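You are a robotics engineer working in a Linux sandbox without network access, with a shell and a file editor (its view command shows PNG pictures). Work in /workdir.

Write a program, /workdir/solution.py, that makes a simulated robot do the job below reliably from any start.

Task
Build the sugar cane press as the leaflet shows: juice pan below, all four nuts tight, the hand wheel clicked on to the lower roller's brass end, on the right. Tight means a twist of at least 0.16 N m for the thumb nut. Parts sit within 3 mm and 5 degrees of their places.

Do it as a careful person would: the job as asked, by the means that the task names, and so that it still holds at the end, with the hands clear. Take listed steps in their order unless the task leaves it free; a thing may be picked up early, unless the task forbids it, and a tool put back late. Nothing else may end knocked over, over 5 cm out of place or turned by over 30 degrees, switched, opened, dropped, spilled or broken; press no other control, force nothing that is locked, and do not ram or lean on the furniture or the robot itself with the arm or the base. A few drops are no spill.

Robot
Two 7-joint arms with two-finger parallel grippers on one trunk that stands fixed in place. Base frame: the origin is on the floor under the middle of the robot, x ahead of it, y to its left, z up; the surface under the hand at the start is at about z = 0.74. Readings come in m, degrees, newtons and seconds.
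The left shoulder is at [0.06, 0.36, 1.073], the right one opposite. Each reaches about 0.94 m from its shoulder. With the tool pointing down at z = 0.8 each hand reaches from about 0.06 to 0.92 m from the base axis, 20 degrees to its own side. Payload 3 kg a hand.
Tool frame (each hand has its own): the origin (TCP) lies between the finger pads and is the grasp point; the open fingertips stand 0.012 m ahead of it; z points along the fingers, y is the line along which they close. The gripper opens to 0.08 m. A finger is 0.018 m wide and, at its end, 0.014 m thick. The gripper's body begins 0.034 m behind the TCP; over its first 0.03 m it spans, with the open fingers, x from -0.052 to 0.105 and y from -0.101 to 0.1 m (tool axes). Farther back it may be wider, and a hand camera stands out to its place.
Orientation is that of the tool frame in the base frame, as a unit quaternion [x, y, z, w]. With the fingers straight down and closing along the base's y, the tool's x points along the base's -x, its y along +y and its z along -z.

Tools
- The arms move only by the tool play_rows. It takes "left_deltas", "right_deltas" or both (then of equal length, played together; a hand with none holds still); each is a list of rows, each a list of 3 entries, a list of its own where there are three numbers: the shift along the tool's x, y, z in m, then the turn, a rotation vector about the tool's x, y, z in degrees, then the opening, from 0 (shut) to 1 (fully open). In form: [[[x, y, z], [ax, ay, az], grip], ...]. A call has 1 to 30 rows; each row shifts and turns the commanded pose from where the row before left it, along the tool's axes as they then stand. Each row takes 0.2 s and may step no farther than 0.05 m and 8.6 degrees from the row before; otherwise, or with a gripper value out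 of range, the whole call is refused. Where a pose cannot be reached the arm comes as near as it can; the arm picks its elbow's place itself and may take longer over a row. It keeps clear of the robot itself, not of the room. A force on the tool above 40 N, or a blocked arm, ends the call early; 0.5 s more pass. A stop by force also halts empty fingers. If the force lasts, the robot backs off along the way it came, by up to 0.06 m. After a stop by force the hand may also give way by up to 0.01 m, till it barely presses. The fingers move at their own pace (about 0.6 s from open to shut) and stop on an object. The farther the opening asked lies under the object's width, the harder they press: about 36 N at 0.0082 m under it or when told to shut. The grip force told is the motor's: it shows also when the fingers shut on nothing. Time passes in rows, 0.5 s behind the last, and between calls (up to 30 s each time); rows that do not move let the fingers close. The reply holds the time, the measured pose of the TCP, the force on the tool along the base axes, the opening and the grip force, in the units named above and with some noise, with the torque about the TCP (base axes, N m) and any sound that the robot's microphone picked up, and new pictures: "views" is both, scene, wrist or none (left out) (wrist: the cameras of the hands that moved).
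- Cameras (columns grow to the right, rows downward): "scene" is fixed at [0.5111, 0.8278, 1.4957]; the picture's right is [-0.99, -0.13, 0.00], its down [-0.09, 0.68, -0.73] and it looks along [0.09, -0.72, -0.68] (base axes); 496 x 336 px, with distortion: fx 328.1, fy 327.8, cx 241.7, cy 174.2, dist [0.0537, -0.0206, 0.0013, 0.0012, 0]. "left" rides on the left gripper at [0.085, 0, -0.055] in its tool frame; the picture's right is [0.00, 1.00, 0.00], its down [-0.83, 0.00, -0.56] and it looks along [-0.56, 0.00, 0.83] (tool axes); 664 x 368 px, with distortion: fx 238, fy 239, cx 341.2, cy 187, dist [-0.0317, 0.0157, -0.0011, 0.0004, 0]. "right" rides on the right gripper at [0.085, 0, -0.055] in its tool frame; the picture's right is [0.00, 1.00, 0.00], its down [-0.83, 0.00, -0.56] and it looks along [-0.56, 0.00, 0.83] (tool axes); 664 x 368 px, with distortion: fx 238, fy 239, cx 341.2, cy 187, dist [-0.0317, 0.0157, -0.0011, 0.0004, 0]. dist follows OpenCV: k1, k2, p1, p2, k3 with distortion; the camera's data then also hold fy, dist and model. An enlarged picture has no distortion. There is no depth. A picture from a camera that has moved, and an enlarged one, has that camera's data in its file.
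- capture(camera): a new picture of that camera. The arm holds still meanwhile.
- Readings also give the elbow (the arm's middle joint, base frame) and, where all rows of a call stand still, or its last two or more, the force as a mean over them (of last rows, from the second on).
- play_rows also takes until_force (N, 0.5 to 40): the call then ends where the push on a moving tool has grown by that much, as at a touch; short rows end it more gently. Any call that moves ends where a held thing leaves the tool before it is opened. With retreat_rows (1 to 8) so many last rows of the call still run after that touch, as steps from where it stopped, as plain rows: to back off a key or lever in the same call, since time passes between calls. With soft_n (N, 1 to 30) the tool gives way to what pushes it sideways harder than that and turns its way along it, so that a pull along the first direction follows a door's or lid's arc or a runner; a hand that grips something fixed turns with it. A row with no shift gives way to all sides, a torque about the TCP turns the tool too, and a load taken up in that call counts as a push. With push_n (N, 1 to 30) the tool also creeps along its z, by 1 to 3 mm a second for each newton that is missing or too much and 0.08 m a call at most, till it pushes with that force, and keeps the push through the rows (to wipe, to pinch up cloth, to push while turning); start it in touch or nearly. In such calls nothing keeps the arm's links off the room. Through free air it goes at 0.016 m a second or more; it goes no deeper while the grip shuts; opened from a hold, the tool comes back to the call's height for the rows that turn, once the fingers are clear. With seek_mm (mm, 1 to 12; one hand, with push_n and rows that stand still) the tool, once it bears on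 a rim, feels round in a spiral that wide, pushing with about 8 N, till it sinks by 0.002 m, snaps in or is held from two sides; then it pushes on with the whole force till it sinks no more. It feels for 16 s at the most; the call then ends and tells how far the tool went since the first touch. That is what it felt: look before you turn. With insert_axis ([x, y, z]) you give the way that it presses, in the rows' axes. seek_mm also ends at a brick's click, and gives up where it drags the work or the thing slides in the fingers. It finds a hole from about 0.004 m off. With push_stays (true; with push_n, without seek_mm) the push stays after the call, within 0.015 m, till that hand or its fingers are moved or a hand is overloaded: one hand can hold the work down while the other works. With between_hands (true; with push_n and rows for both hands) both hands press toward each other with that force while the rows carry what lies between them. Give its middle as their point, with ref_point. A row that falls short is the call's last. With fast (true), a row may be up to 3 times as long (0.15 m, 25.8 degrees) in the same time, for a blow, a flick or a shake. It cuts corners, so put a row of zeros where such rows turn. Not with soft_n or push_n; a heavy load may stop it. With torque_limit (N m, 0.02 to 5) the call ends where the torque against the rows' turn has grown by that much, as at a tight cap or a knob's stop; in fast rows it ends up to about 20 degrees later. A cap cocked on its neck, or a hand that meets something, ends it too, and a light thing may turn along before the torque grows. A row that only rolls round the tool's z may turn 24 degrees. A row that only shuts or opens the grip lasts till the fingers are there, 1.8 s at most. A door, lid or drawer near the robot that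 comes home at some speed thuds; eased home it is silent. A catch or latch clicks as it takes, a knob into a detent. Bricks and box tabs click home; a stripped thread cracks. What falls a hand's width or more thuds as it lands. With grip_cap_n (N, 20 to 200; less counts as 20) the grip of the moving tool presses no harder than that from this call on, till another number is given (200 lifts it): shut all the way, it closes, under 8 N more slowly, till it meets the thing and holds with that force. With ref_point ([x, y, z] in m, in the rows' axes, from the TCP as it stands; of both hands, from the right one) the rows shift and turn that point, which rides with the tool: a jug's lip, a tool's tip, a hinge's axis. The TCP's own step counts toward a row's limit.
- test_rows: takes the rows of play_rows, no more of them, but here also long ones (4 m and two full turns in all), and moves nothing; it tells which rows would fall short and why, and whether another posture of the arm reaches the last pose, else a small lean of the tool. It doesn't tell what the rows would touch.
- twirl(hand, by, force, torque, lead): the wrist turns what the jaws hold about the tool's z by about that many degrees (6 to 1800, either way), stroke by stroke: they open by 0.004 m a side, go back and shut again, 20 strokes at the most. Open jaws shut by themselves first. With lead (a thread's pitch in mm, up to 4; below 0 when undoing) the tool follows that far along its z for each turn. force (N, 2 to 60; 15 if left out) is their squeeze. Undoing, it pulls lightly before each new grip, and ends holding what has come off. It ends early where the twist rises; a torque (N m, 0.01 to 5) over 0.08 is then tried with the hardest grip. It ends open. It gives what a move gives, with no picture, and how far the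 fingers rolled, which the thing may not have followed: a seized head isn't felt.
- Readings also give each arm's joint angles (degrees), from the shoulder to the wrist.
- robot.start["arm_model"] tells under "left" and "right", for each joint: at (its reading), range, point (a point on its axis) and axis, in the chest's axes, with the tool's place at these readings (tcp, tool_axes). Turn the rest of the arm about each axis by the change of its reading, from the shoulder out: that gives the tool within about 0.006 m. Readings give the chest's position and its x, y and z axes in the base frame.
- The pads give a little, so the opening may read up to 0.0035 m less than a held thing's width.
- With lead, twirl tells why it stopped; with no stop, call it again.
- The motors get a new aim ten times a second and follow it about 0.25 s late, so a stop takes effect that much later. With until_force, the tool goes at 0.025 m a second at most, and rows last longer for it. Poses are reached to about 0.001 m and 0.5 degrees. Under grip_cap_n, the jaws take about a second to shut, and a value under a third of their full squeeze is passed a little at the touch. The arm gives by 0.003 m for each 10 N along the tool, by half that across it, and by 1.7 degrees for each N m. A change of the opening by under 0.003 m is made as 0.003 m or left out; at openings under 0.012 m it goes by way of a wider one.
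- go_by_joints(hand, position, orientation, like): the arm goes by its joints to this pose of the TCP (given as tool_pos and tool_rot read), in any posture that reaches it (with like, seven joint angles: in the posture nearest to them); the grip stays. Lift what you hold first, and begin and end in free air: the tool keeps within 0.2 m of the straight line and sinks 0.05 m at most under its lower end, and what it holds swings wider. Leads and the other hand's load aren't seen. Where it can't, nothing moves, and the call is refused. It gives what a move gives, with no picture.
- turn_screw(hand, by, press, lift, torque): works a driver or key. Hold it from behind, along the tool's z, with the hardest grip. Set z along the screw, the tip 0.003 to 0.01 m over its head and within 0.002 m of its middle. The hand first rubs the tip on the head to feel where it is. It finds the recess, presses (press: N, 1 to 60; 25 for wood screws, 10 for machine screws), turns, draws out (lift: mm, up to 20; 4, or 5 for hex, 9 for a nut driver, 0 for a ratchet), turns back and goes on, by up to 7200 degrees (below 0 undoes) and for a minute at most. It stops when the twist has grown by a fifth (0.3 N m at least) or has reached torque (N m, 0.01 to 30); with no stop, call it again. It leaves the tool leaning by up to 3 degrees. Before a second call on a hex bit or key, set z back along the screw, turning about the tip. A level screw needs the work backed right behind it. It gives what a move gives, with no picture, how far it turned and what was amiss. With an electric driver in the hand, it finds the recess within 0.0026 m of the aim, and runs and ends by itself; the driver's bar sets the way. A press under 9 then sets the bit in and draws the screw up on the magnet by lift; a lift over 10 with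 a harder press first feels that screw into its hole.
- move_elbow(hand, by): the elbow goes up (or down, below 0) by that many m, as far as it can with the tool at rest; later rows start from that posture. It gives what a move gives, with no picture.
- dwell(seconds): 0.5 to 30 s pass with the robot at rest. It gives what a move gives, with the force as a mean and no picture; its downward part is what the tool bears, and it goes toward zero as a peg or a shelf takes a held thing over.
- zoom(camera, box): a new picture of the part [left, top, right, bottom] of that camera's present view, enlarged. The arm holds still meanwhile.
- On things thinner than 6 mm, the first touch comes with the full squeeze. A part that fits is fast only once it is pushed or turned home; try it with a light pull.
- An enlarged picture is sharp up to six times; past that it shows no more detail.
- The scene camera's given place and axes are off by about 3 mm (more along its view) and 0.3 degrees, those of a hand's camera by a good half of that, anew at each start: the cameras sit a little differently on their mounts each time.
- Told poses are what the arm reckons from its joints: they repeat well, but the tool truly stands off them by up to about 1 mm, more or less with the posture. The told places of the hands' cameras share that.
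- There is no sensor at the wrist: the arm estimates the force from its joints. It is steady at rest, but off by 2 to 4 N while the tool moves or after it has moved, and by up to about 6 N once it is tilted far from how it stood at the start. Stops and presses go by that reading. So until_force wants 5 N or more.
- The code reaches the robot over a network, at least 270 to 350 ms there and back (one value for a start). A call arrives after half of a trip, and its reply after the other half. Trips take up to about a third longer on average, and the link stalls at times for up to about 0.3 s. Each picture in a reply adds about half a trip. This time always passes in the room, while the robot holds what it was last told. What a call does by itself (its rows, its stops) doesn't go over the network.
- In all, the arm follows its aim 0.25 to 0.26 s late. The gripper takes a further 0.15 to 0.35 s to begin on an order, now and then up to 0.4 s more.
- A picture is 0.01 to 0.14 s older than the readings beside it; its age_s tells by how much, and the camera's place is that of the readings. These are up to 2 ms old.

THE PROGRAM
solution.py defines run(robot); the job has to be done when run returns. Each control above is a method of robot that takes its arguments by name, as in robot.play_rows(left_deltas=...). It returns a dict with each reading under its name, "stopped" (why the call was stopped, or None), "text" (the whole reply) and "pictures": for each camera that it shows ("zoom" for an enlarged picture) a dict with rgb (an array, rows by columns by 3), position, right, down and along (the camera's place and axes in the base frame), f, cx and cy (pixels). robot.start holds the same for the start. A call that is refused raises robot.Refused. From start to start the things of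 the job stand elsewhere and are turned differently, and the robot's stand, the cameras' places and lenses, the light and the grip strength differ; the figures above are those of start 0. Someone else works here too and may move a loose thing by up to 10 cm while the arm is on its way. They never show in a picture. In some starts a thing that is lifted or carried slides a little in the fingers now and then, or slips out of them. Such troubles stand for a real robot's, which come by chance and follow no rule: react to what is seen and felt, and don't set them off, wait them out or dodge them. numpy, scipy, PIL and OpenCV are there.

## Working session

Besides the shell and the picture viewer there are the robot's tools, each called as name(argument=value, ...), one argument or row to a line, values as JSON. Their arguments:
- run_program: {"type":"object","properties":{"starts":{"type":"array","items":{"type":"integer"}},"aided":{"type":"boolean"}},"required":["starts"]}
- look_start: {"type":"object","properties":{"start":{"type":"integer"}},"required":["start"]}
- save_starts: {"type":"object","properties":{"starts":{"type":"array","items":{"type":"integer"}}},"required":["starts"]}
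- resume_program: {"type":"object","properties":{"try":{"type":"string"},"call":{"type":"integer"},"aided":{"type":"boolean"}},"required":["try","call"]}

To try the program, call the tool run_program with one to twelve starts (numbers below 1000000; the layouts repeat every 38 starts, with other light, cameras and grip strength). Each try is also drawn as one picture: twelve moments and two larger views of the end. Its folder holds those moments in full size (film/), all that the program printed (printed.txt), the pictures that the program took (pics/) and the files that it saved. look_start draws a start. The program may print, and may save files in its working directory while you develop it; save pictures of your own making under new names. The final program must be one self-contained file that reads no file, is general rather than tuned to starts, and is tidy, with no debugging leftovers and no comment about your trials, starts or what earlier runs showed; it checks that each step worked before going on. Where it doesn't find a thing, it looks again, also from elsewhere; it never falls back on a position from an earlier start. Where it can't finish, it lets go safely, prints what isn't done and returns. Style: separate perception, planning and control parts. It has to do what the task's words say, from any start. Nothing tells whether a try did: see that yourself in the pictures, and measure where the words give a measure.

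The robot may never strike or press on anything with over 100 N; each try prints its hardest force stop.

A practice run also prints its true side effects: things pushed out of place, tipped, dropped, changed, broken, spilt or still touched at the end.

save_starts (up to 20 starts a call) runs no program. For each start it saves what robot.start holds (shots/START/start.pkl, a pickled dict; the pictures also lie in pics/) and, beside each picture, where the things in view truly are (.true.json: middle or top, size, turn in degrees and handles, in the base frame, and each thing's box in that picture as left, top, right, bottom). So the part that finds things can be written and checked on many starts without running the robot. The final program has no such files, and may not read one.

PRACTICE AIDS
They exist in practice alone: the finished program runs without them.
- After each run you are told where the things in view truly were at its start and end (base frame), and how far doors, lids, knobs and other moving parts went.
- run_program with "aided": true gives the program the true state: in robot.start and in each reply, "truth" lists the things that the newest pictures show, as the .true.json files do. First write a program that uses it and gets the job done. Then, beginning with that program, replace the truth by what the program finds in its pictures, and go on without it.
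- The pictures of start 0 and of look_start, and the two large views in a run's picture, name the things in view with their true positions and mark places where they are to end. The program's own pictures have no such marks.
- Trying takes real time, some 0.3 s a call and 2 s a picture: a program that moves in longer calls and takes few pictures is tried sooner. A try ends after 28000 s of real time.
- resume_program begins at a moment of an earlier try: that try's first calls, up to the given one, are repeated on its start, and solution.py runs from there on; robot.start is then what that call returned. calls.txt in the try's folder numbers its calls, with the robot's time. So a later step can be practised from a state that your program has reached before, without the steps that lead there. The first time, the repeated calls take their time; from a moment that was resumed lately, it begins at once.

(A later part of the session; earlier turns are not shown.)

run_program(
  starts=[128,129,130,131,132,134,135,137,143,147,151,162],
  aided=true,
)

```text
start 128: the program ran to its end; ended at 1728 s after 544 calls; force stops 0; side effects: none; picture: runs/035_start128/film.png
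truly, at the start (base frame, m): juice pan middle [0.668, -0.423, 0.755], turned 42.0 degrees; bottom bearing middle [0.541, 0.334, 0.751], turned 120.0 degrees; bottom bearing middle [0.604, 0.213, 0.751], turned -35.0 degrees; spacer bearing middle [0.528, 0.047, 0.765], turned -97.0 degrees; spacer bearing middle [0.555, -0.156, 0.765], turned 136.0 degrees; clamp bearing middle [0.486, 0.191, 0.756], turned 175.0 degrees; clamp bearing middle [0.531, -0.054, 0.756], turned -111.0 degrees; drive roller middle [0.704, 0.197, 0.77], turned 178.0 degrees; plain roller middle [0.785, 0.207, 0.77], turned 178.0 degrees; thumb nut middle [0.493, -0.242, 0.748], turned 108.0 degrees; thumb nut middle [0.564, -0.275, 0.748], turned -148.0 degrees; thumb nut middle [0.502, -0.312, 0.748], turned 57.0 degrees; thumb nut middle [0.493, -0.399, 0.748], turned -118.0 degrees; hand wheel middle [0.68, -0.22, 0.805], turned 96.0 degrees
truly, at the end (base frame, m): juice pan middle [0.707, -0.059, 0.767], turned 90.0 degrees; bottom bearing middle [0.708, 0.003, 0.821], turned -90.0 degrees; bottom bearing middle [0.707, -0.123, 0.821], turned 90.0 degrees; spacer bearing middle [0.707, -0.122, 0.857], turned -90.0 degrees; spacer bearing middle [0.708, 0.003, 0.857], turned 90.0 degrees; clamp bearing middle [0.707, -0.122, 0.898], turned 90.0 degrees; clamp bearing middle [0.708, 0.002, 0.898], turned -90.0 degrees; drive roller middle [0.707, -0.073, 0.832], turned 180.0 degrees; plain roller middle [0.708, -0.058, 0.882], turned 180.0 degrees; thumb nut middle [0.737, -0.122, 0.923], turned 112.0 degrees; thumb nut middle [0.677, 0.002, 0.923], turned 30.0 degrees; thumb nut middle [0.737, 0.002, 0.923], turned 67.0 degrees; thumb nut middle [0.677, -0.122, 0.923], turned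 -88.0 degrees; hand wheel middle [0.707, -0.158, 0.831], turned 5.0 degrees; clay lid middle [0.522, 0.66, 0.757], turned -90.0 degrees; clay lid middle [0.522, 0.75, 0.757], turned -90.0 degrees
Trouble: the juice pan slipped.
Trouble: the bottom bearing slipped.
Trouble: the clamp bearing slipped.
Trouble: the clamp bearing is not where it was.
Trouble: the thumb nut slipped.
Trouble: the thumb nut slipped.
The press is built.

start 129: the program ran to its end; ended at 1517 s after 763 calls; force stops 0; side effects: cp cap1 on the floor; cp tray was dropped, not set down; cp cap1 was dropped, not set down; picture: runs/035_start129/film.png
truly, at the start (base frame, m): juice pan middle [0.726, -0.277, 0.755], turned -68.0 degrees; bottom bearing middle [0.465, 0.296, 0.751], turned 42.0 degrees; bottom bearing middle [0.417, 0.485, 0.751], turned 5.0 degrees; spacer bearing middle [0.434, 0.217, 0.765], turned 70.0 degrees; spacer bearing middle [0.435, 0.128, 0.765], turned 54.0 degrees; clamp bearing middle [0.466, -0.005, 0.756], turned 155.0 degrees; clamp bearing middle [0.393, 0.334, 0.756], turned 13.0 degrees; drive roller middle [0.595, 0.31, 0.77], turned -173.0 degrees; plain roller middle [0.673, 0.333, 0.77], turned -173.0 degrees; thumb nut middle [0.391, -0.077, 0.748], turned -87.0 degrees; thumb nut middle [0.478, -0.088, 0.748], turned -39.0 degrees; thumb nut middle [0.497, -0.16, 0.748], turned -2.0 degrees; thumb nut middle [0.472, -0.247, 0.748], turned 171.0 degrees; hand wheel middle [0.696, -0.123, 0.805], turned 118.0 degrees; leaflet middle [0.839, 0.176, 0.873], turned -91.0 degrees; roller rest middle [0.631, 0.328, 0.748], turned -83.0 degrees
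truly, at the end (base frame, m): juice pan middle [0.606, 0.04, 0.767], turned -90.0 degrees; bottom bearing middle [0.608, 0.102, 0.821], turned -91.0 degrees; bottom bearing middle [0.607, -0.022, 0.821], turned 90.0 degrees; spacer bearing middle [0.608, 0.102, 0.857], turned 89.0 degrees; spacer bearing middle [0.607, -0.022, 0.857], turned 89.0 degrees; clamp bearing middle [0.607, -0.022, 0.898], turned 90.0 degrees; drive roller middle [0.607, 0.029, 0.832], turned 179.0 degrees; plain roller middle [0.607, 0.042, 0.882], turned 179.0 degrees; thumb nut middle [0.391, -0.077, 0.748], turned -87.0 degrees; thumb nut middle [0.478, -0.088, 0.748], turned -39.0 degrees; thumb nut middle [0.497, -0.16, 0.748], turned -2.0 degrees; thumb nut middle [0.472, -0.247, 0.748], turned 171.0 degrees; hand wheel middle [0.696, -0.123, 0.805], turned 118.0 degrees; clay lid middle [0.422, 0.76, 0.757], turned -90.0 degrees; clay lid middle [0.512, 0.69, 0.757], turned -90.0 degrees; clay lid middle [0.512, 0.78, 0.757], turned -90.0 degrees
Trouble: the juice pan slipped.
Trouble: the bottom bearing slipped.
Trouble: the clamp bearing slipped.
Not fitted: clamp bearing, thumb nut, thumb nut, thumb nut, thumb nut, hand wheel

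start 130: the program ran to its end; ended at 364 s after 145 calls; force stops 0; side effects: none; picture: runs/035_start130/film.png
truly, at the start (base frame, m): juice pan middle [0.821, -0.096, 0.755], turned 160.0 degrees; bottom bearing middle [0.548, 0.267, 0.751], turned -125.0 degrees; bottom bearing middle [0.49, 0.432, 0.751], turned -80.0 degrees; spacer bearing middle [0.503, 0.358, 0.765], turned 79.0 degrees; spacer bearing middle [0.573, 0.501, 0.765], turned -94.0 degrees; clamp bearing middle [0.461, 0.15, 0.756], turned -97.0 degrees; clamp bearing middle [0.471, 0.088, 0.756], turned 95.0 degrees; drive roller middle [0.639, 0.363, 0.77], turned -176.0 degrees; plain roller middle [0.718, 0.382, 0.77], turned -176.0 degrees; thumb nut middle [0.554, 0.002, 0.748], turned -26.0 degrees; thumb nut middle [0.468, -0.038, 0.748], turned 165.0 degrees; thumb nut middle [0.588, -0.139, 0.748], turned -89.0 degrees; thumb nut middle [0.61, -0.203, 0.748], turned -31.0 degrees; hand wheel middle [0.671, -0.069, 0.805], turned 93.0 degrees; roller rest middle [0.676, 0.379, 0.748], turned -86.0 degrees; wheel holder middle [0.671, -0.066, 0.757], turned -87.0 degrees
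truly, at the end (base frame, m): juice pan middle [0.658, 0.141, 0.767], turned 90.0 degrees; bottom bearing middle [0.601, 0.28, 0.75], turned 18.0 degrees; bottom bearing middle [0.657, 0.078, 0.821], turned -90.0 degrees; spacer bearing middle [0.503, 0.358, 0.765], turned 79.0 degrees; spacer bearing middle [0.573, 0.501, 0.765], turned -94.0 degrees; clamp bearing middle [0.461, 0.15, 0.756], turned -97.0 degrees; clamp bearing middle [0.471, 0.088, 0.756], turned 95.0 degrees; drive roller middle [0.639, 0.363, 0.77], turned -176.0 degrees; plain roller middle [0.718, 0.382, 0.77], turned -176.0 degrees; thumb nut middle [0.554, 0.002, 0.748], turned -26.0 degrees; thumb nut middle [0.468, -0.038, 0.748], turned 165.0 degrees; thumb nut middle [0.588, -0.139, 0.748], turned -89.0 degrees; thumb nut middle [0.61, -0.203, 0.748], turned -31.0 degrees; hand wheel middle [0.671, -0.069, 0.805], turned 93.0 degrees; clay lid middle [0.472, 0.86, 0.757], turned -90.0 degrees; clay lid middle [0.562, 0.79, 0.757], turned -90.0 degrees
Trouble: the bottom bearing slipped.
Not fitted: bottom bearing, drive roller, spacer bearing, spacer bearing, plain roller, clamp bearing, clamp bearing, thumb nut, thumb nut, thumb nut, thumb nut, hand wheel

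start 131: the program ran to its end; ended at 1609 s after 702 calls; force stops 0; side effects: cp nut3 on the floor; cp nut3 was dropped, not set down; cp mid0 was dropped, not set down; cp nut0 was dropped, not set down; picture: runs/035_start131/film.png
truly, at the start (base frame, m): juice pan middle [0.673, -0.373, 0.755], turned 177.0 degrees; bottom bearing middle [0.701, 0.321, 0.751], turned 92.0 degrees; bottom bearing middle [0.455, 0.248, 0.751], turned -65.0 degrees; spacer bearing middle [0.649, 0.415, 0.765], turned -55.0 degrees; spacer bearing middle [0.785, 0.092, 0.765], turned 136.0 degrees; clamp bearing middle [0.717, -0.142, 0.756], turned -43.0 degrees; clamp bearing middle [0.524, -0.06, 0.756], turned 117.0 degrees; drive roller middle [0.574, 0.185, 0.77], turned 170.0 degrees; plain roller middle [0.655, 0.185, 0.77], turned 170.0 degrees; thumb nut middle [0.4, -0.173, 0.748], turned -93.0 degrees; thumb nut middle [0.528, -0.133, 0.748], turned 160.0 degrees; thumb nut middle [0.48, -0.254, 0.748], turned -71.0 degrees; thumb nut middle [0.571, -0.377, 0.748], turned 24.0 degrees; hand wheel middle [0.599, -0.225, 0.805], turned 108.0 degrees; wheel holder middle [0.598, -0.221, 0.757], turned -72.0 degrees; roller rest middle [0.613, 0.192, 0.748], turned -100.0 degrees
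truly, at the end (base frame, m): juice pan middle [0.656, -0.009, 0.767], turned 90.0 degrees; bottom bearing middle [0.658, -0.073, 0.821], turned 90.0 degrees; bottom bearing middle [0.657, 0.052, 0.821], turned 90.0 degrees; spacer bearing middle [0.657, 0.053, 0.857], turned -90.0 degrees; spacer bearing middle [0.658, -0.071, 0.857], turned 90.0 degrees; clamp bearing middle [0.656, 0.052, 0.898], turned -89.0 degrees; clamp bearing middle [0.658, -0.073, 0.898], turned 90.0 degrees; drive roller middle [0.658, -0.021, 0.832], turned -180.0 degrees; plain roller middle [0.658, -0.009, 0.882], turned -179.0 degrees; thumb nut middle [0.037, -0.157, 0.059], turned -175.0 degrees; thumb nut middle [0.687, -0.072, 0.923], turned -180.0 degrees; thumb nut middle [0.687, 0.052, 0.923], turned -69.0 degrees; thumb nut middle [-0.322, -0.533, 0.013], turned 14.0 degrees; hand wheel middle [0.599, -0.225, 0.805], turned 108.0 degrees; clay lid middle [0.472, 0.71, 0.757], turned -90.0 degrees; clay lid middle [0.472, 0.8, 0.757], turned -90.0 degrees
Trouble: the bottom bearing slipped.
Trouble: the bottom bearing is not where it was.
Trouble: the spacer bearing slipped.
Trouble: the thumb nut slipped.
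Trouble: the thumb nut slipped.
Not fitted: thumb nut, thumb nut, hand wheel

start 132: the program ran to its end; ended at 3130 s after 1411 calls; force stops 0; side effects: cp nut2 was dropped, not set down; cp nut0 was dropped, not set down; cp cap0 was dropped, not set down; picture: runs/035_start132/film.png
truly, at the start (base frame, m): juice pan middle [0.749, -0.406, 0.755], turned -3.0 degrees; bottom bearing middle [0.661, 0.205, 0.751], turned 89.0 degrees; bottom bearing middle [0.747, 0.377, 0.751], turned 47.0 degrees; spacer bearing middle [0.578, 0.274, 0.765], turned -105.0 degrees; spacer bearing middle [0.587, 0.122, 0.765], turned -91.0 degrees; clamp bearing middle [0.601, -0.107, 0.756], turned 111.0 degrees; clamp bearing middle [0.574, -0.014, 0.756], turned -74.0 degrees; drive roller middle [0.791, 0.205, 0.77], turned -162.0 degrees; plain roller middle [0.863, 0.243, 0.77], turned -162.0 degrees; thumb nut middle [0.623, -0.185, 0.748], turned -129.0 degrees; thumb nut middle [0.551, -0.194, 0.748], turned 118.0 degrees; thumb nut middle [0.645, -0.245, 0.748], turned 159.0 degrees; thumb nut middle [0.566, -0.268, 0.748], turned -116.0 degrees; hand wheel middle [0.767, -0.269, 0.805], turned 90.0 degrees
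truly, at the end (base frame, m): juice pan middle [0.756, -0.06, 0.767], turned -90.0 degrees; bottom bearing middle [0.757, 0.003, 0.821], turned 90.0 degrees; bottom bearing middle [0.75, 0.38, 0.751], turned 53.0 degrees; spacer bearing middle [0.757, 0.002, 0.857], turned 90.0 degrees; spacer bearing middle [0.757, -0.122, 0.844], turned -90.0 degrees; clamp bearing middle [0.758, 0.002, 0.898], turned 90.0 degrees; clamp bearing middle [0.757, -0.122, 0.885], turned -90.0 degrees; drive roller middle [0.757, -0.071, 0.824], turned 28.0 degrees; plain roller middle [0.758, -0.061, 0.876], turned 152.0 degrees; thumb nut middle [0.727, -0.122, 0.923], turned 142.0 degrees; thumb nut middle [0.727, 0.002, 0.923], turned 149.0 degrees; thumb nut middle [0.787, -0.122, 0.923], turned -23.0 degrees; thumb nut middle [0.787, 0.002, 0.923], turned 18.0 degrees; hand wheel middle [0.766, -0.272, 0.805], turned -90.0 degrees; clay lid middle [0.572, 0.66, 0.757], turned -90.0 degrees; clay lid middle [0.572, 0.75, 0.757], turned -90.0 degrees
Trouble: the bottom bearing slipped.
Trouble: the bottom bearing is not where it was.
Trouble: the clamp bearing slipped.
Trouble: the clamp bearing slipped.
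Trouble: the clamp bearing slipped.
Trouble: the thumb nut slipped.
Trouble: the thumb nut slipped.
Trouble: the hand wheel slipped.
Trouble: the hand wheel does not click on.
Trouble: the hand wheel has shifted in the fingers.
Trouble: the hand wheel does not click on.
Trouble: the hand wheel has shifted in the fingers.
Trouble: the hand wheel does not click on.
Trouble: the hand wheel does not click on.
Trouble: the hand wheel has shifted in the fingers.
Trouble: the hand wheel has shifted in the fingers.
Trouble: the hand wheel does not click on.
Trouble: the hand wheel has shifted in the fingers.
Trouble: the hand wheel does not click on.
Not fitted: hand wheel

start 134: the program ran to its end; ended at 1802 s after 548 calls; force stops 0; side effects: cp nut2 was dropped, not set down; cp wheel was dropped, not set down; cp nut0 was dropped, not set down; picture: runs/035_start134/film.png
truly, at the start (base frame, m): juice pan middle [0.814, -0.41, 0.755], turned -84.0 degrees; bottom bearing middle [0.606, 0.176, 0.751], turned 179.0 degrees; bottom bearing middle [0.82, 0.078, 0.751], turned 108.0 degrees; spacer bearing middle [0.488, 0.212, 0.765], turned -175.0 degrees; spacer bearing middle [0.585, 0.099, 0.765], turned -82.0 degrees; clamp bearing middle [0.552, 0.308, 0.756], turned -131.0 degrees; clamp bearing middle [0.524, -0.031, 0.756], turned 22.0 degrees; drive roller middle [0.715, 0.203, 0.77], turned -180.0 degrees; plain roller middle [0.795, 0.216, 0.77], turned -180.0 degrees; thumb nut middle [0.587, -0.207, 0.748], turned -128.0 degrees; thumb nut middle [0.723, -0.199, 0.748], turned 141.0 degrees; thumb nut middle [0.602, -0.341, 0.748], turned 154.0 degrees; thumb nut middle [0.54, -0.283, 0.748], turned 63.0 degrees; hand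 wheel middle [0.707, -0.29, 0.805], turned 112.0 degrees; wheel holder middle [0.706, -0.286, 0.757], turned -68.0 degrees; roller rest middle [0.753, 0.216, 0.748], turned -90.0 degrees
truly, at the end (base frame, m): juice pan middle [0.707, -0.06, 0.767], turned -90.0 degrees; bottom bearing middle [0.707, 0.002, 0.821], turned -90.0 degrees; bottom bearing middle [0.706, -0.122, 0.821], turned 89.0 degrees; spacer bearing middle [0.707, 0.002, 0.857], turned -90.0 degrees; spacer bearing middle [0.707, -0.122, 0.857], turned -90.0 degrees; clamp bearing middle [0.707, 0.003, 0.898], turned -90.0 degrees; clamp bearing middle [0.707, -0.122, 0.898], turned 90.0 degrees; drive roller middle [0.707, -0.07, 0.832], turned 180.0 degrees; plain roller middle [0.708, -0.058, 0.882], turned -180.0 degrees; thumb nut middle [0.737, -0.122, 0.923], turned -113.0 degrees; thumb nut middle [0.677, -0.122, 0.923], turned -125.0 degrees; thumb nut middle [0.677, 0.002, 0.923], turned -67.0 degrees; thumb nut middle [0.737, 0.002, 0.923], turned 65.0 degrees; hand wheel middle [0.699, -0.204, 0.756], turned -83.0 degrees; clay lid middle [0.522, 0.66, 0.757], turned -90.0 degrees; clay lid middle [0.522, 0.75, 0.757], turned -90.0 degrees
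Trouble: the bottom bearing slipped.
Trouble: the clamp bearing slipped.
Trouble: the thumb nut slipped.
Trouble: the thumb nut slipped.
Trouble: the hand wheel slipped.
Not fitted: hand wheel

start 135: the program ran to its end; ended at 2198 s after 781 calls; force stops 0; side effects: cp cap0 was dropped, not set down; cp nut1 was dropped, not set down; cp nut2 was dropped, not set down; picture: runs/035_start135/film.png
truly, at the start (base frame, m): juice pan middle [0.625, -0.252, 0.755], turned 60.0 degrees; bottom bearing middle [0.554, 0.533, 0.751], turned -132.0 degrees; bottom bearing middle [0.486, 0.375, 0.751], turned 132.0 degrees; spacer bearing middle [0.495, 0.272, 0.765], turned 14.0 degrees; spacer bearing middle [0.438, 0.098, 0.765], turned -175.0 degrees; clamp bearing middle [0.499, -0.031, 0.756], turned 82.0 degrees; clamp bearing middle [0.769, 0.235, 0.756], turned 22.0 degrees; drive roller middle [0.632, 0.364, 0.77], turned -176.0 degrees; plain roller middle [0.711, 0.384, 0.77], turned -176.0 degrees; thumb nut middle [0.705, -0.01, 0.748], turned -167.0 degrees; thumb nut middle [0.59, -0.063, 0.748], turned 71.0 degrees; thumb nut middle [0.566, -0.131, 0.748], turned 98.0 degrees; thumb nut middle [0.474, -0.199, 0.748], turned 102.0 degrees; hand wheel middle [0.696, -0.104, 0.805], turned 107.0 degrees; roller rest middle [0.669, 0.38, 0.748], turned -85.0 degrees; wheel holder middle [0.695, -0.1, 0.757], turned -73.0 degrees
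truly, at the end (base frame, m): juice pan middle [0.655, 0.142, 0.767], turned 90.0 degrees; bottom bearing middle [0.658, 0.202, 0.821], turned -91.0 degrees; bottom bearing middle [0.657, 0.079, 0.821], turned -90.0 degrees; spacer bearing middle [0.657, 0.202, 0.857], turned 90.0 degrees; spacer bearing middle [0.657, 0.078, 0.857], turned -90.0 degrees; clamp bearing middle [0.657, 0.078, 0.898], turned 90.0 degrees; clamp bearing middle [0.657, 0.201, 0.898], turned 90.0 degrees; drive roller middle [0.657, 0.129, 0.832], turned 180.0 degrees; plain roller middle [0.658, 0.142, 0.882], turned 180.0 degrees; thumb nut middle [0.687, 0.078, 0.923], turned -126.0 degrees; thumb nut middle [0.663, -0.058, 0.748], turned -177.0 degrees; thumb nut middle [0.627, 0.078, 0.923], turned -81.0 degrees; hand wheel middle [0.696, -0.105, 0.805], turned 107.0 degrees; clay lid middle [0.472, 0.86, 0.757], turned -90.0 degrees; clay lid middle [0.562, 0.79, 0.757], turned -90.0 degrees
Trouble: the juice pan slipped.
Trouble: the bottom bearing slipped.
Trouble: the bottom bearing slipped.
Trouble: the bottom bearing slipped.
Trouble: the bottom bearing is not where it was.
Trouble: the bottom bearing slipped.
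Trouble: the bottom bearing is not where it was.
Trouble: the clamp bearing slipped.
Trouble: the clamp bearing slipped.
Trouble: the clamp bearing is not where it was.
Trouble: the clamp bearing slipped.
Trouble: the fingers missed the clamp bearing.
Trouble: the thumb nut slipped.
Trouble: the thumb nut is not where it was.
Trouble: the thumb nut slipped.
Not fitted: thumb nut, hand wheel

start 137: the program ran to its end; ended at 1897 s after 800 calls; force stops 1, the hardest at 40 N; side effects: cp nut0 on the floor; cp mid0 was dropped, not set down; cp nut0 was dropped, not set down; cp nut2 was dropped, not set down; picture: runs/035_start137/film.png
truly, at the start (base frame, m): juice pan middle [0.576, -0.236, 0.755], turned -15.0 degrees; bottom bearing middle [0.71, 0.433, 0.751], turned -125.0 degrees; bottom bearing middle [0.445, 0.341, 0.751], turned -96.0 degrees; spacer bearing middle [0.422, 0.41, 0.765], turned 106.0 degrees; spacer bearing middle [0.671, 0.268, 0.765], turned 179.0 degrees; clamp bearing middle [0.412, 0.151, 0.756], turned -118.0 degrees; clamp bearing middle [0.526, -0.014, 0.756], turned -118.0 degrees; drive roller middle [0.541, 0.388, 0.77], turned -176.0 degrees; plain roller middle [0.62, 0.406, 0.77], turned -176.0 degrees; thumb nut middle [0.427, 0.074, 0.748], turned 42.0 degrees; thumb nut middle [0.456, -0.132, 0.748], turned 99.0 degrees; thumb nut middle [0.511, -0.092, 0.748], turned -3.0 degrees; thumb nut middle [0.461, -0.25, 0.748], turned 86.0 degrees; hand wheel middle [0.699, -0.058, 0.805], turned 112.0 degrees; roller rest middle [0.578, 0.403, 0.748], turned -86.0 degrees; wheel holder middle [0.697, -0.054, 0.757], turned -68.0 degrees
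truly, at the end (base frame, m): juice pan middle [0.607, 0.139, 0.767], turned -90.0 degrees; bottom bearing middle [0.607, 0.079, 0.821], turned 90.0 degrees; bottom bearing middle [0.607, 0.202, 0.821], turned -90.0 degrees; spacer bearing middle [0.608, 0.202, 0.857], turned -90.0 degrees; spacer bearing middle [0.607, 0.077, 0.857], turned 90.0 degrees; clamp bearing middle [0.607, 0.078, 0.898], turned -90.0 degrees; clamp bearing middle [0.607, 0.202, 0.898], turned -90.0 degrees; drive roller middle [0.608, 0.128, 0.832], turned 180.0 degrees; plain roller middle [0.608, 0.141, 0.881], turned -179.0 degrees; thumb nut middle [0.577, 0.078, 0.923], turned 128.0 degrees; thumb nut middle [0.637, 0.202, 0.923], turned -48.0 degrees; hand wheel middle [0.699, -0.058, 0.805], turned 112.0 degrees; clay lid middle [0.512, 0.79, 0.757], turned -90.0 degrees; clay lid middle [0.422, 0.86, 0.757], turned -90.0 degrees; clay mould middle [0.602, 0.77, 0.755], turned -90.0 degrees
Trouble: the bottom bearing slipped.
Trouble: the spacer bearing slipped.
Trouble: the spacer bearing does not go to its seat.
Trouble: the fingers missed the clamp bearing.
Trouble: the thumb nut slipped.
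Trouble: the thumb nut slipped.
Not fitted: thumb nut, hand wheel

start 143: the program ran to its end; ended at 1845 s after 587 calls; force stops 0; side effects: cp mid1 was dropped, not set down; cp nut1 was dropped, not set down; cp nut0 was dropped, not set down; cp cap1 was dropped, not set down; picture: runs/035_start143/film.png
truly, at the start (base frame, m): juice pan middle [0.76, -0.352, 0.755], turned -102.0 degrees; bottom bearing middle [0.469, 0.109, 0.751], turned -13.0 degrees; bottom bearing middle [0.535, 0.074, 0.751], turned -12.0 degrees; spacer bearing middle [0.78, 0.099, 0.765], turned 79.0 degrees; spacer bearing middle [0.55, -0.126, 0.765], turned 7.0 degrees; clamp bearing middle [0.437, -0.185, 0.756], turned 13.0 degrees; clamp bearing middle [0.451, -0.063, 0.756], turned 8.0 degrees; drive roller middle [0.675, 0.264, 0.77], turned 157.0 degrees; plain roller middle [0.753, 0.244, 0.77], turned 157.0 degrees; thumb nut middle [0.52, -0.04, 0.748], turned 12.0 degrees; thumb nut middle [0.505, -0.189, 0.748], turned -89.0 degrees; thumb nut middle [0.554, -0.216, 0.748], turned 64.0 degrees; thumb nut middle [0.498, -0.327, 0.748], turned -119.0 degrees; hand wheel middle [0.727, -0.225, 0.805], turned 108.0 degrees; wheel holder middle [0.726, -0.221, 0.757], turned -72.0 degrees; roller rest middle [0.715, 0.261, 0.748], turned -113.0 degrees
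truly, at the end (base frame, m): juice pan middle [0.656, -0.01, 0.767], turned -90.0 degrees; bottom bearing middle [0.658, -0.073, 0.821], turned -90.0 degrees; bottom bearing middle [0.658, 0.053, 0.821], turned 90.0 degrees; spacer bearing middle [0.658, -0.073, 0.857], turned 90.0 degrees; spacer bearing middle [0.658, 0.053, 0.857], turned -90.0 degrees; clamp bearing middle [0.658, -0.073, 0.898], turned 90.0 degrees; drive roller middle [0.658, -0.022, 0.832], turned 180.0 degrees; plain roller middle [0.657, -0.008, 0.882], turned 0.0 degrees; thumb nut middle [0.627, -0.072, 0.923], turned 7.0 degrees; thumb nut middle [0.627, 0.052, 0.923], turned -147.0 degrees; thumb nut middle [0.687, -0.072, 0.923], turned 38.0 degrees; hand wheel middle [0.658, -0.107, 0.831], turned 2.0 degrees; clay lid middle [0.472, 0.71, 0.757], turned -90.0 degrees; clay lid middle [0.472, 0.8, 0.757], turned -90.0 degrees; clay lid middle [0.562, 0.64, 0.757], turned -90.0 degrees; clay lid middle [0.562, 0.73, 0.757], turned -90.0 degrees
Trouble: the drive roller slipped.
Trouble: the spacer bearing slipped.
Trouble: the clamp bearing slipped.
Trouble: the thumb nut slipped.
Trouble: the thumb nut slipped.
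The press is built.

start 147: the program ran to its end; ended at 1817 s after 569 calls; force stops 0; side effects: cp nut1 was dropped, not set down; cp mid1 was dropped, not set down; cp nut2 was dropped, not set down; cp cap0 was dropped, not set down; cp wheel was dropped, not set down; picture: runs/035_start147/film.png
truly, at the start (base frame, m): juice pan middle [0.653, -0.38, 0.755], turned -77.0 degrees; bottom bearing middle [0.476, 0.318, 0.751], turned 154.0 degrees; bottom bearing middle [0.573, 0.404, 0.751], turned -28.0 degrees; spacer bearing middle [0.493, -0.121, 0.765], turned 129.0 degrees; spacer bearing middle [0.513, -0.017, 0.765], turned -112.0 degrees; clamp bearing middle [0.483, 0.159, 0.756], turned -42.0 degrees; clamp bearing middle [0.585, -0.212, 0.756], turned -120.0 degrees; drive roller middle [0.62, 0.186, 0.77], turned -172.0 degrees; plain roller middle [0.697, 0.209, 0.77], turned -172.0 degrees; thumb nut middle [0.589, -0.144, 0.748], turned -170.0 degrees; thumb nut middle [0.483, -0.211, 0.748], turned -84.0 degrees; thumb nut middle [0.553, -0.28, 0.748], turned -29.0 degrees; thumb nut middle [0.477, -0.323, 0.748], turned 152.0 degrees; hand wheel middle [0.721, -0.183, 0.805], turned 69.0 degrees; leaflet middle [0.881, 0.105, 0.873], turned -89.0 degrees; roller rest middle [0.656, 0.204, 0.748], turned -82.0 degrees
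truly, at the end (base frame, m): juice pan middle [0.655, -0.009, 0.767], turned 90.0 degrees; bottom bearing middle [0.656, -0.072, 0.821], turned 91.0 degrees; bottom bearing middle [0.658, 0.052, 0.821], turned -90.0 degrees; spacer bearing middle [0.656, -0.072, 0.857], turned 91.0 degrees; spacer bearing middle [0.658, 0.052, 0.857], turned -90.0 degrees; clamp bearing middle [0.658, 0.052, 0.898], turned -91.0 degrees; clamp bearing middle [0.656, -0.072, 0.898], turned -89.0 degrees; drive roller middle [0.657, -0.022, 0.832], turned 179.0 degrees; plain roller middle [0.658, -0.009, 0.882], turned 179.0 degrees; thumb nut middle [0.687, 0.052, 0.923], turned -174.0 degrees; thumb nut middle [0.627, -0.072, 0.923], turned -113.0 degrees; thumb nut middle [0.627, 0.052, 0.923], turned 75.0 degrees; thumb nut middle [0.687, -0.072, 0.923], turned 158.0 degrees; hand wheel middle [0.75, -0.086, 0.782], turned -122.0 degrees; clay lid middle [0.472, 0.71, 0.757], turned -90.0 degrees; clay lid middle [0.472, 0.8, 0.757], turned -90.0 degrees
Trouble: the juice pan is not where it was.
Trouble: the spacer bearing slipped.
Trouble: the clamp bearing slipped.
Trouble: the thumb nut slipped.
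Trouble: the thumb nut slipped.
Trouble: the thumb nut is not where it was.
Trouble: the hand wheel slipped.
Not fitted: hand wheel

start 151: the program ran to its end; ended at 1759 s after 573 calls; force stops 0; side effects: cp nut1 was dropped, not set down; cp cap1 was dropped, not set down; cp mid1 was dropped, not set down; cp nut2 was dropped, not set down; picture: runs/035_start151/film.png
truly, at the start (base frame, m): juice pan middle [0.702, -0.186, 0.755], turned -163.0 degrees; bottom bearing middle [0.731, 0.392, 0.751], turned -102.0 degrees; bottom bearing middle [0.469, 0.374, 0.751], turned -172.0 degrees; spacer bearing middle [0.465, 0.165, 0.765], turned 146.0 degrees; spacer bearing middle [0.748, 0.287, 0.765], turned -10.0 degrees; clamp bearing middle [0.625, 0.52, 0.756], turned 106.0 degrees; clamp bearing middle [0.517, -0.009, 0.756], turned -122.0 degrees; drive roller middle [0.545, 0.36, 0.77], turned 178.0 degrees; plain roller middle [0.625, 0.37, 0.77], turned 178.0 degrees; thumb nut middle [0.635, -0.027, 0.748], turned -2.0 degrees; thumb nut middle [0.448, 0.068, 0.748], turned -112.0 degrees; thumb nut middle [0.588, -0.067, 0.748], turned -83.0 degrees; thumb nut middle [0.522, -0.122, 0.748], turned 119.0 degrees; hand wheel middle [0.728, -0.033, 0.805], turned 90.0 degrees; wheel holder middle [0.728, -0.029, 0.757], turned -90.0 degrees; roller rest middle [0.583, 0.372, 0.748], turned -92.0 degrees
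truly, at the end (base frame, m): juice pan middle [0.655, 0.141, 0.767], turned -90.0 degrees; bottom bearing middle [0.657, 0.077, 0.821], turned -90.0 degrees; bottom bearing middle [0.657, 0.203, 0.821], turned -90.0 degrees; spacer bearing middle [0.657, 0.203, 0.857], turned -90.0 degrees; spacer bearing middle [0.656, 0.077, 0.857], turned -90.0 degrees; clamp bearing middle [0.657, 0.077, 0.898], turned 90.0 degrees; clamp bearing middle [0.656, 0.203, 0.898], turned 90.0 degrees; drive roller middle [0.657, 0.127, 0.832], turned 180.0 degrees; plain roller middle [0.657, 0.141, 0.882], turned 180.0 degrees; thumb nut middle [0.627, 0.078, 0.923], turned -16.0 degrees; thumb nut middle [0.687, 0.078, 0.923], turned -132.0 degrees; thumb nut middle [0.627, 0.202, 0.923], turned 36.0 degrees; thumb nut middle [0.687, 0.202, 0.923], turned 158.0 degrees; hand wheel middle [0.657, 0.043, 0.831], turned 0.0 degrees; clay lid middle [0.472, 0.86, 0.757], turned -90.0 degrees; clay lid middle [0.562, 0.79, 0.757], turned -90.0 degrees
Trouble: the hand touched something on its way to the juice pan.
Trouble: the juice pan slipped.
Trouble: the spacer bearing slipped.
Trouble: the spacer bearing is not where it was.
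Trouble: the clamp bearing slipped.
Trouble: the clamp bearing slipped.
Trouble: the thumb nut slipped.
Trouble: the thumb nut slipped.
The press is built.

start 162: the program ran to its end; ended at 308 s after 155 calls; force stops 0; side effects: none; picture: runs/035_start162/film.png
truly, at the start (base frame, m): juice pan middle [0.788, -0.218, 0.755], turned -63.0 degrees; bottom bearing middle [0.56, 0.194, 0.751], turned 2.0 degrees; bottom bearing middle [0.718, 0.471, 0.751], turned -173.0 degrees; spacer bearing middle [0.624, 0.419, 0.765], turned 66.0 degrees; spacer bearing middle [0.642, 0.148, 0.765], turned 56.0 degrees; clamp bearing middle [0.633, 0.499, 0.756], turned -82.0 degrees; clamp bearing middle [0.639, 0.267, 0.756], turned -122.0 degrees; drive roller middle [0.83, 0.373, 0.77], turned -179.0 degrees; plain roller middle [0.91, 0.387, 0.77], turned -179.0 degrees; thumb nut middle [0.613, 0.074, 0.748], turned 179.0 degrees; thumb nut middle [0.663, 0.05, 0.748], turned 27.0 degrees; thumb nut middle [0.636, -0.029, 0.748], turned -4.0 degrees; thumb nut middle [0.626, -0.187, 0.748], turned -83.0 degrees; hand wheel middle [0.796, -0.068, 0.805], turned 123.0 degrees; wheel holder middle [0.794, -0.065, 0.757], turned -57.0 degrees
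truly, at the end (base frame, m): juice pan middle [0.809, 0.141, 0.767], turned 90.0 degrees; bottom bearing middle [0.808, 0.201, 0.821], turned 90.0 degrees; bottom bearing middle [0.806, 0.078, 0.821], turned -89.0 degrees; spacer bearing middle [0.624, 0.419, 0.765], turned 66.0 degrees; spacer bearing middle [0.642, 0.148, 0.765], turned 56.0 degrees; clamp bearing middle [0.633, 0.499, 0.756], turned -82.0 degrees; clamp bearing middle [0.639, 0.267, 0.756], turned -122.0 degrees; drive roller middle [0.83, 0.373, 0.77], turned -179.0 degrees; plain roller middle [0.91, 0.387, 0.77], turned -179.0 degrees; thumb nut middle [0.613, 0.074, 0.748], turned 179.0 degrees; thumb nut middle [0.663, 0.05, 0.748], turned 27.0 degrees; thumb nut middle [0.636, -0.029, 0.748], turned -4.0 degrees; thumb nut middle [0.626, -0.187, 0.748], turned -83.0 degrees; hand wheel middle [0.796, -0.068, 0.805], turned 123.0 degrees
Trouble: the bottom bearing slipped.
Trouble: the bottom bearing has shifted in the fingers.
Trouble: there is no place for the bottom bearing.
Trouble: there is no place for the bottom bearing.
Trouble: there is no place for the bottom bearing.
Trouble: there is no place for the bottom bearing.
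Trouble: there is no place for the bottom bearing.
Trouble: there is no place for the bottom bearing.
Trouble: there is no place for the bottom bearing.
Trouble: there is no place for the bottom bearing.
Trouble: there is no place for the bottom bearing.
Trouble: there is no place for the bottom bearing.
Trouble: there is no place for the bottom bearing.
Not fitted: bottom bearing, drive roller, spacer bearing, spacer bearing, plain roller, clamp bearing, clamp bearing, thumb nut, thumb nut, thumb nut, thumb nut, hand wheel
```

```bash
cd /workdir; cat dev/ev.sh; W=210 dev/ev.sh 035 162 130 132 | cut -c1-230 | head -120
```

```text
#!/bin/bash
# ev.sh RUNPREFIX [starts]: trouble events
cd /workdir/runs; p=$1; shift
for d in $(if [ $# -gt 0 ]; then for s in "$@"; do echo ${p}_start$s; done; else ls -d ${p}_start*; fi); do echo "== $d"; grep -h '^#' $d/log.txt | awk '/ take /{t=$4" "$5" "$6} /RECOVER|NOW/{print $0, (/RECOVER/? "<"t">":"")}' | sed -E 's/ hand did not get through: stopped in row/ row/; s/\([a-z]+ hand\): //; s/; the commanded pose is now the measured one//; s/^# //; s/RECOVER //; s/\(the readings are from after the stop\)//; s/\.0,/,/g' | cut -c1-${W:-190}; done
== 035_start162
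55 NOW juice pan [ 0.5716 -0.3303  0.755 ] views [52, 55] (('jui', 0.572, -0.333, 0.755, 1, 0.52), 151, array([0., 0., 1.])) true [([0.573, -0.332, 0.755], 60, 0)] 
74 NOW juice pan [ 0.6016 -0.3153  0.755 ] views [71, 74] (('jui', 0.602, -0.316, 0.755, 1, 0.56), 120, array([0., 0., 1.])) true [([0.603, -0.315, 0.755], 30, 0)] 
118 the bottom bearing slipped <left bottom bearing>
128 NOW bottom bearing [0.5638 0.1918 0.751 ] views [125, 128] (('bot', 0.561, 0.192, 0.751, 1, 0.68), 95, array([0., 0., 1.])) true [([0.561, 0.192, 0.751], 5, 0)] 
128 NOW looked [0.5597 0.186  0.8211] missing [] 
138 the bottom bearing has shifted in the fingers <left bottom bearing>
139 there is no place for the bottom bearing <left bottom bearing>
140 there is no place for the bottom bearing <left bottom bearing>
141 there is no place for the bottom bearing <left bottom bearing>
142 there is no place for the bottom bearing <left bottom bearing>
143 there is no place for the bottom bearing <left bottom bearing>
144 there is no place for the bottom bearing <left bottom bearing>
145 there is no place for the bottom bearing <left bottom bearing>
146 there is no place for the bottom bearing <left bottom bearing>
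147 there is no place for the bottom bearing <left bottom bearing>
148 there is no place for the bottom bearing <left bottom bearing>
149 there is no place for the bottom bearing <left bottom bearing>
== 035_start130
70 NOW INJECT drop bottom bearing [0.5537 0.2629 0.903 ] thud 
72 the bottom bearing slipped <left bottom bearing>
82 NOW bottom bearing [0.6015 0.2828 0.751 ] views [79, 82] (('bot', 0.601, 0.281, 0.75, 0, 0.65), -72, array([0., 1., 0.])) true [([0.601, 0.28, 0.75], 18, 90)] 
82 NOW looked [0.5537 0.2629 0.903 ] missing [] 
97 NOW bottom bearing [0.4724 0.4416 0.751 ] views [94, 97] (('bot', 0.473, 0.441, 0.751, 1, 0.67), 10, array([0., 0., 1.])) true [([0.473, 0.441, 0.751], -80, 0)] 
117 NOW bottom bearing [0.4828 0.2551 0.751 ] views [114, 117] (('bot', 0.483, 0.256, 0.751, 1, 0.58), 120, array([0., 0., 1.])) true [([0.483, 0.255, 0.751], 30, 0)] 
143 NOW bottom bearing [0.6009 0.2808 0.75  ] views [140, 143] (('bot', 0.601, 0.281, 0.75, 0, 0.65), -72, array([0., 1., 0.])) true [([0.601, 0.28, 0.75], 18, 90)] 
== 035_start132
85 NOW bottom bearing [0.5966 0.401  0.751 ] views [82, 85] (('bot', 0.595, 0.401, 0.751, 1, 0.61), -151, array([0., 0., 1.])) true [([0.595, 0.4, 0.751], 120, 0)] 
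94 NOW INJECT drop bottom bearing [0.6247 0.4163 0.9025]  
96 the bottom bearing slipped <left bottom bearing>
108 NOW bottom bearing [0.7196 0.3449 0.751 ] views [105, 108] (('bot', 0.719, 0.346, 0.751, 1, 0.53), 174, array([0., 0., 1.])) true [([0.719, 0.346, 0.751], 85, 0)] 
108 NOW looked [0.6247 0.4163 0.9025] missing [] 
111 the bottom bearing is not where it was <left bottom bearing>
122 NOW bottom bearing [0.7511 0.381  0.751 ] views [119, 122] (('bot', 0.719, 0.346, 0.751, 1, 0.62), -6, array([0., 0., 1.])) true [([0.75, 0.38, 0.751], 53, 0)] 
128 NOW bottom bearing [0.7524 0.3796 0.751 ] views [125, 128] (('bot', 0.719, 0.346, 0.751, 1, 0.61), 174, array([0., 0., 1.])) true [([0.75, 0.38, 0.751], 53, 0)] 
140 NOW bottom bearing [0.4892 0.0655 0.751 ] views [137, 140] None true [([0.719, 0.346, 0.751], 85, 0)] 
151 NOW bottom bearing [ 0.8909 -0.2922  0.751 ] views [148, 151] None true [([0.719, 0.346, 0.751], 85, 0)] 
164 NOW bottom bearing [ 0.8811 -0.2596  0.782 ] views [161, 164] None true [([0.719, 0.346, 0.751], 85, 0)] 
176 NOW bottom bearing [ 0.4857 -0.3849  0.782 ] views [173, 176] None true [([0.719, 0.346, 0.751], 85, 0)] 
182 NOW bottom bearing [ 0.489  -0.3849  0.782 ] views [179, 182] None true [([0.719, 0.346, 0.751], 85, 0)] 
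188 NOW bottom bearing [ 0.8425 -0.3294  0.782 ] views [185, 188] None true [([0.719, 0.346, 0.751], 85, 0)] 
197 NOW bottom bearing [ 0.8895 -0.2879  0.751 ] views [194, 197] None true [([0.719, 0.346, 0.751], 85, 0)] 
228 NOW bottom bearing [ 0.8796 -0.2569  0.782 ] views [225, 228] None true [([0.719, 0.346, 0.751], 85, 0)] 
243 NOW bottom bearing [ 0.4933 -0.3408  0.782 ] views [240, 243] None true [([0.719, 0.346, 0.751], 85, 0)] 
249 NOW bottom bearing [ 0.4932 -0.3032  0.75  ] views [246, 249] None true [([0.719, 0.346, 0.751], 85, 0)] 
280 NOW bottom bearing [ 0.8915 -0.3369  0.751 ] views [277, 280] None true [([0.719, 0.346, 0.751], 85, 0)] 
289 NOW bottom bearing [ 0.4889 -0.3786  0.751 ] views [286, 289] None true [([0.719, 0.346, 0.751], 85, 0)] 
298 NOW bottom bearing [ 0.4933 -0.3045  0.751 ] views [295, 298] None true [([0.719, 0.346, 0.751], 85, 0)] 
298 NOW looked [0.7256 0.4024 0.8324] missing ['bottom bearing'] 
396 NOW INJECT drop clamp bearing [ 0.6068 -0.104   0.9129] thud 
398 the clamp bearing slipped <right clamp bearing>
409 NOW clamp bearing [ 0.6079 -0.1557  0.7498] views [406, 409] (('cla', 0.608, -0.159, 0.75, 0, 0.69), -165, array([0., 1., 0.])) true [([0.609, -0.159, 0.75], 115, 90)] 
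409 NOW looked [ 0.6068 -0.104   0.9129] missing [] 
416 the clamp bearing slipped <right clamp bearing>
426 NOW clamp bearing [0.5374 0.0025 0.7498] views [423, 426] (('cla', 0.537, 0, 0.75, 0, 0.7), -113, array([0., 1., 0.])) true [([0.538, -0.001, 0.75], -31, 90)] 
426 NOW looked [ 0.5663 -0.0146  0.8425] missing [] 
448 NOW clamp bearing [0.5966 0.131  0.7817] views [445, 448] (('cla', 0.596, 0.131, 0.782, 0, 0.34), 178, array([-1.,  0.,  0.])) true [([0.596, 0.131, 0.782], 90, 90)] 
496 NOW clamp bearing [0.6116 0.131  0.7817] views [493, 496] (('cla', 0.614, 0.135, 0.782, 0, 0.34), 146, array([-1.,  0.,  0.])) true [([0.614, 0.133, 0.782], -120, 90)] 
505 the clamp bearing slipped <right clamp bearing>
517 NOW clamp bearing [0.604  0.1394 0.7817] views [514, 517] (('cla', 0.605, 0.14, 0.782, 0, 0.33), 157, array([-1.,  0.,  0.])) true [([0.604, 0.14, 0.782], -113, 90)] 
517 NOW looked [0.6037 0.1401 0.8883] missing [] 
544 NOW INJECT drop thumb nut [ 0.6235 -0.186   0.8992] thudthud 
546 the thumb nut slipped <right thumb nut>
556 NOW thumb nut [ 0.5766 -0.2385  0.7531] views [553, 556] (('thu', 0.576, -0.241, 0.748, 1, 0.7), 80, array([0., 0., 1.])) true [([0.576, -0.242, 0.748], 131, 0)] 
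556 NOW looked [ 0.6234 -0.186   0.8991] missing [] 
565 NOW INJECT drop thumb nut [ 0.6448 -0.2449  0.8991] thudthudthud 
567 the thumb nut slipped <right thumb nut>
577 NOW thumb nut [ 0.6195 -0.2096  0.7485] views [574, 577] (('thu', 0.619, -0.211, 0.748, 1, 0.73), 50, array([0., 0., 1.])) true [([0.619, -0.212, 0.748], -32, 0)] 
577 NOW looked [ 0.6448 -0.2449  0.8991] missing [] 
681 NOW INJECT drop hand wheel [ 0.7681 -0.2829  0.8834] thudthudthud 
683 the hand wheel slipped <right hand wheel>
694 NOW hand wheel [ 0.7256 -0.2117  0.754 ] views [691, 694] (('han', 0.726, -0.214, 0.766, -0.3, 0.62), 15, array([ 0.1, -0.9, -0.3])) true [([0.726, -0.215, 0.768], -77, 20)] 
694 NOW looked [ 0.7681 -0.2829  0.8834] missing [] 
783 the hand wheel does not click on <right hand wheel>
787 the hand wheel has shifted in the fingers <right hand wheel>
801 NOW hand wheel [ 0.7665 -0.2661  0.8045] views [798, 801] (('han', 0.769, -0.264, 0.804, 1, 0.66), 0, array([ 0.1, -0.1,  1. ])) true [([0.768, -0.267, 0.806], 131, 85)] 
804 NOW looked [ 0.7684 -0.332   0.8778] missing [] 
889 the hand wheel does not click on <right hand wheel>
893 the hand wheel has shifted in the fingers <right hand wheel>
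909 NOW hand wheel [0.5966 0.131  0.754 ] views [906, 909] (('han', 0.597, 0.13, 0.754, 0, 0.64), -120, array([ 0., -1.,  0.])) true [([0.596, 0.129, 0.755], 150, 0)] 
914 NOW looked [ 0.765  -0.3331  0.8744] missing [] 
1006 the hand wheel does not click on <right hand wheel>
1020 NOW hand wheel [ 0.7665 -0.2661  0.8045] views [1017, 1020] (('han', 0.765, -0.264, 0.804, 1, 0.67), -1, array([-0. , -0.1,  1. ])) true [([0.764, -0.266, 0.806], 71, 86)] 
1023 NOW looked [ 0.7563 -0.1902  0.8317] missing [] 
1119 the hand wheel does not click on <right hand wheel>
1123 the hand wheel has shifted in the fingers <right hand wheel>
1137 NOW hand wheel [ 0.7665 -0.2661  0.8045] views [1134, 1137] None true [([0.757, -0.201, 0.77], 91, 15)] 
1146 NOW hand wheel [ 0.7567 -0.1955  0.754 ] views [1143, 1146] (('han', 0.756, -0.201, 0.768, -0.2, 0.65), 1, array([-0. , -1. , -0.2])) true [([0.757, -0.201, 0.77], 91, 15)] 
1146 NOW looked [ 0.7669 -0.3329  0.8669] missing [] 
1152 NOW hand wheel [ 0.7562 -0.2012  0.7684] views [1149, 1152] (('han', 0.756, -0.201, 0.768, -0.2, 0.66), 1, array([-0. , -1. , -0.2])) true [([0.757, -0.201, 0.77], 91, 15)] 
1164 the hand wheel has shifted in the fingers <right hand wheel>
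1178 NOW hand wheel [ 0.7665 -0.2661  0.8045] views [1175, 1178] (('han', 0.768, -0.272, 0.804, 1, 0.65), -1, array([-0. ,  0.1,  1. ])) true [([0.767, -0.273, 0.805], 90, 95)] 
1181 NOW looked [ 0.7561 -0.2053  0.8558] missing [] 
1274 the hand wheel does not click on <right hand wheel>
1278 the hand wheel has shifted in the fingers <right hand wheel>
1292 NOW hand wheel [ 0.7665 -0.2661  0.8045] views [1289, 1292] (('han', 0.778, -0.226, 0.769, -0.2, 0.68), 48, array([-0.3, -0.9, -0.2])) true [([0.779, -0.226, 0.77], -101, 23)] 
1295 NOW looked [ 0.7687 -0.3323  0.8769] missing [] 
1395 the hand wheel does not click on <right hand wheel>
1409 NOW hand wheel [ 0.7665 -0.2661  0.8045] views [1406, 1409] (('han', 0.767, -0.27, 0.804, 1, 0.67), 0, array([0. , 0.1, 1. ])) true [([0.766, -0.272, 0.805], -90, 95)] 
```

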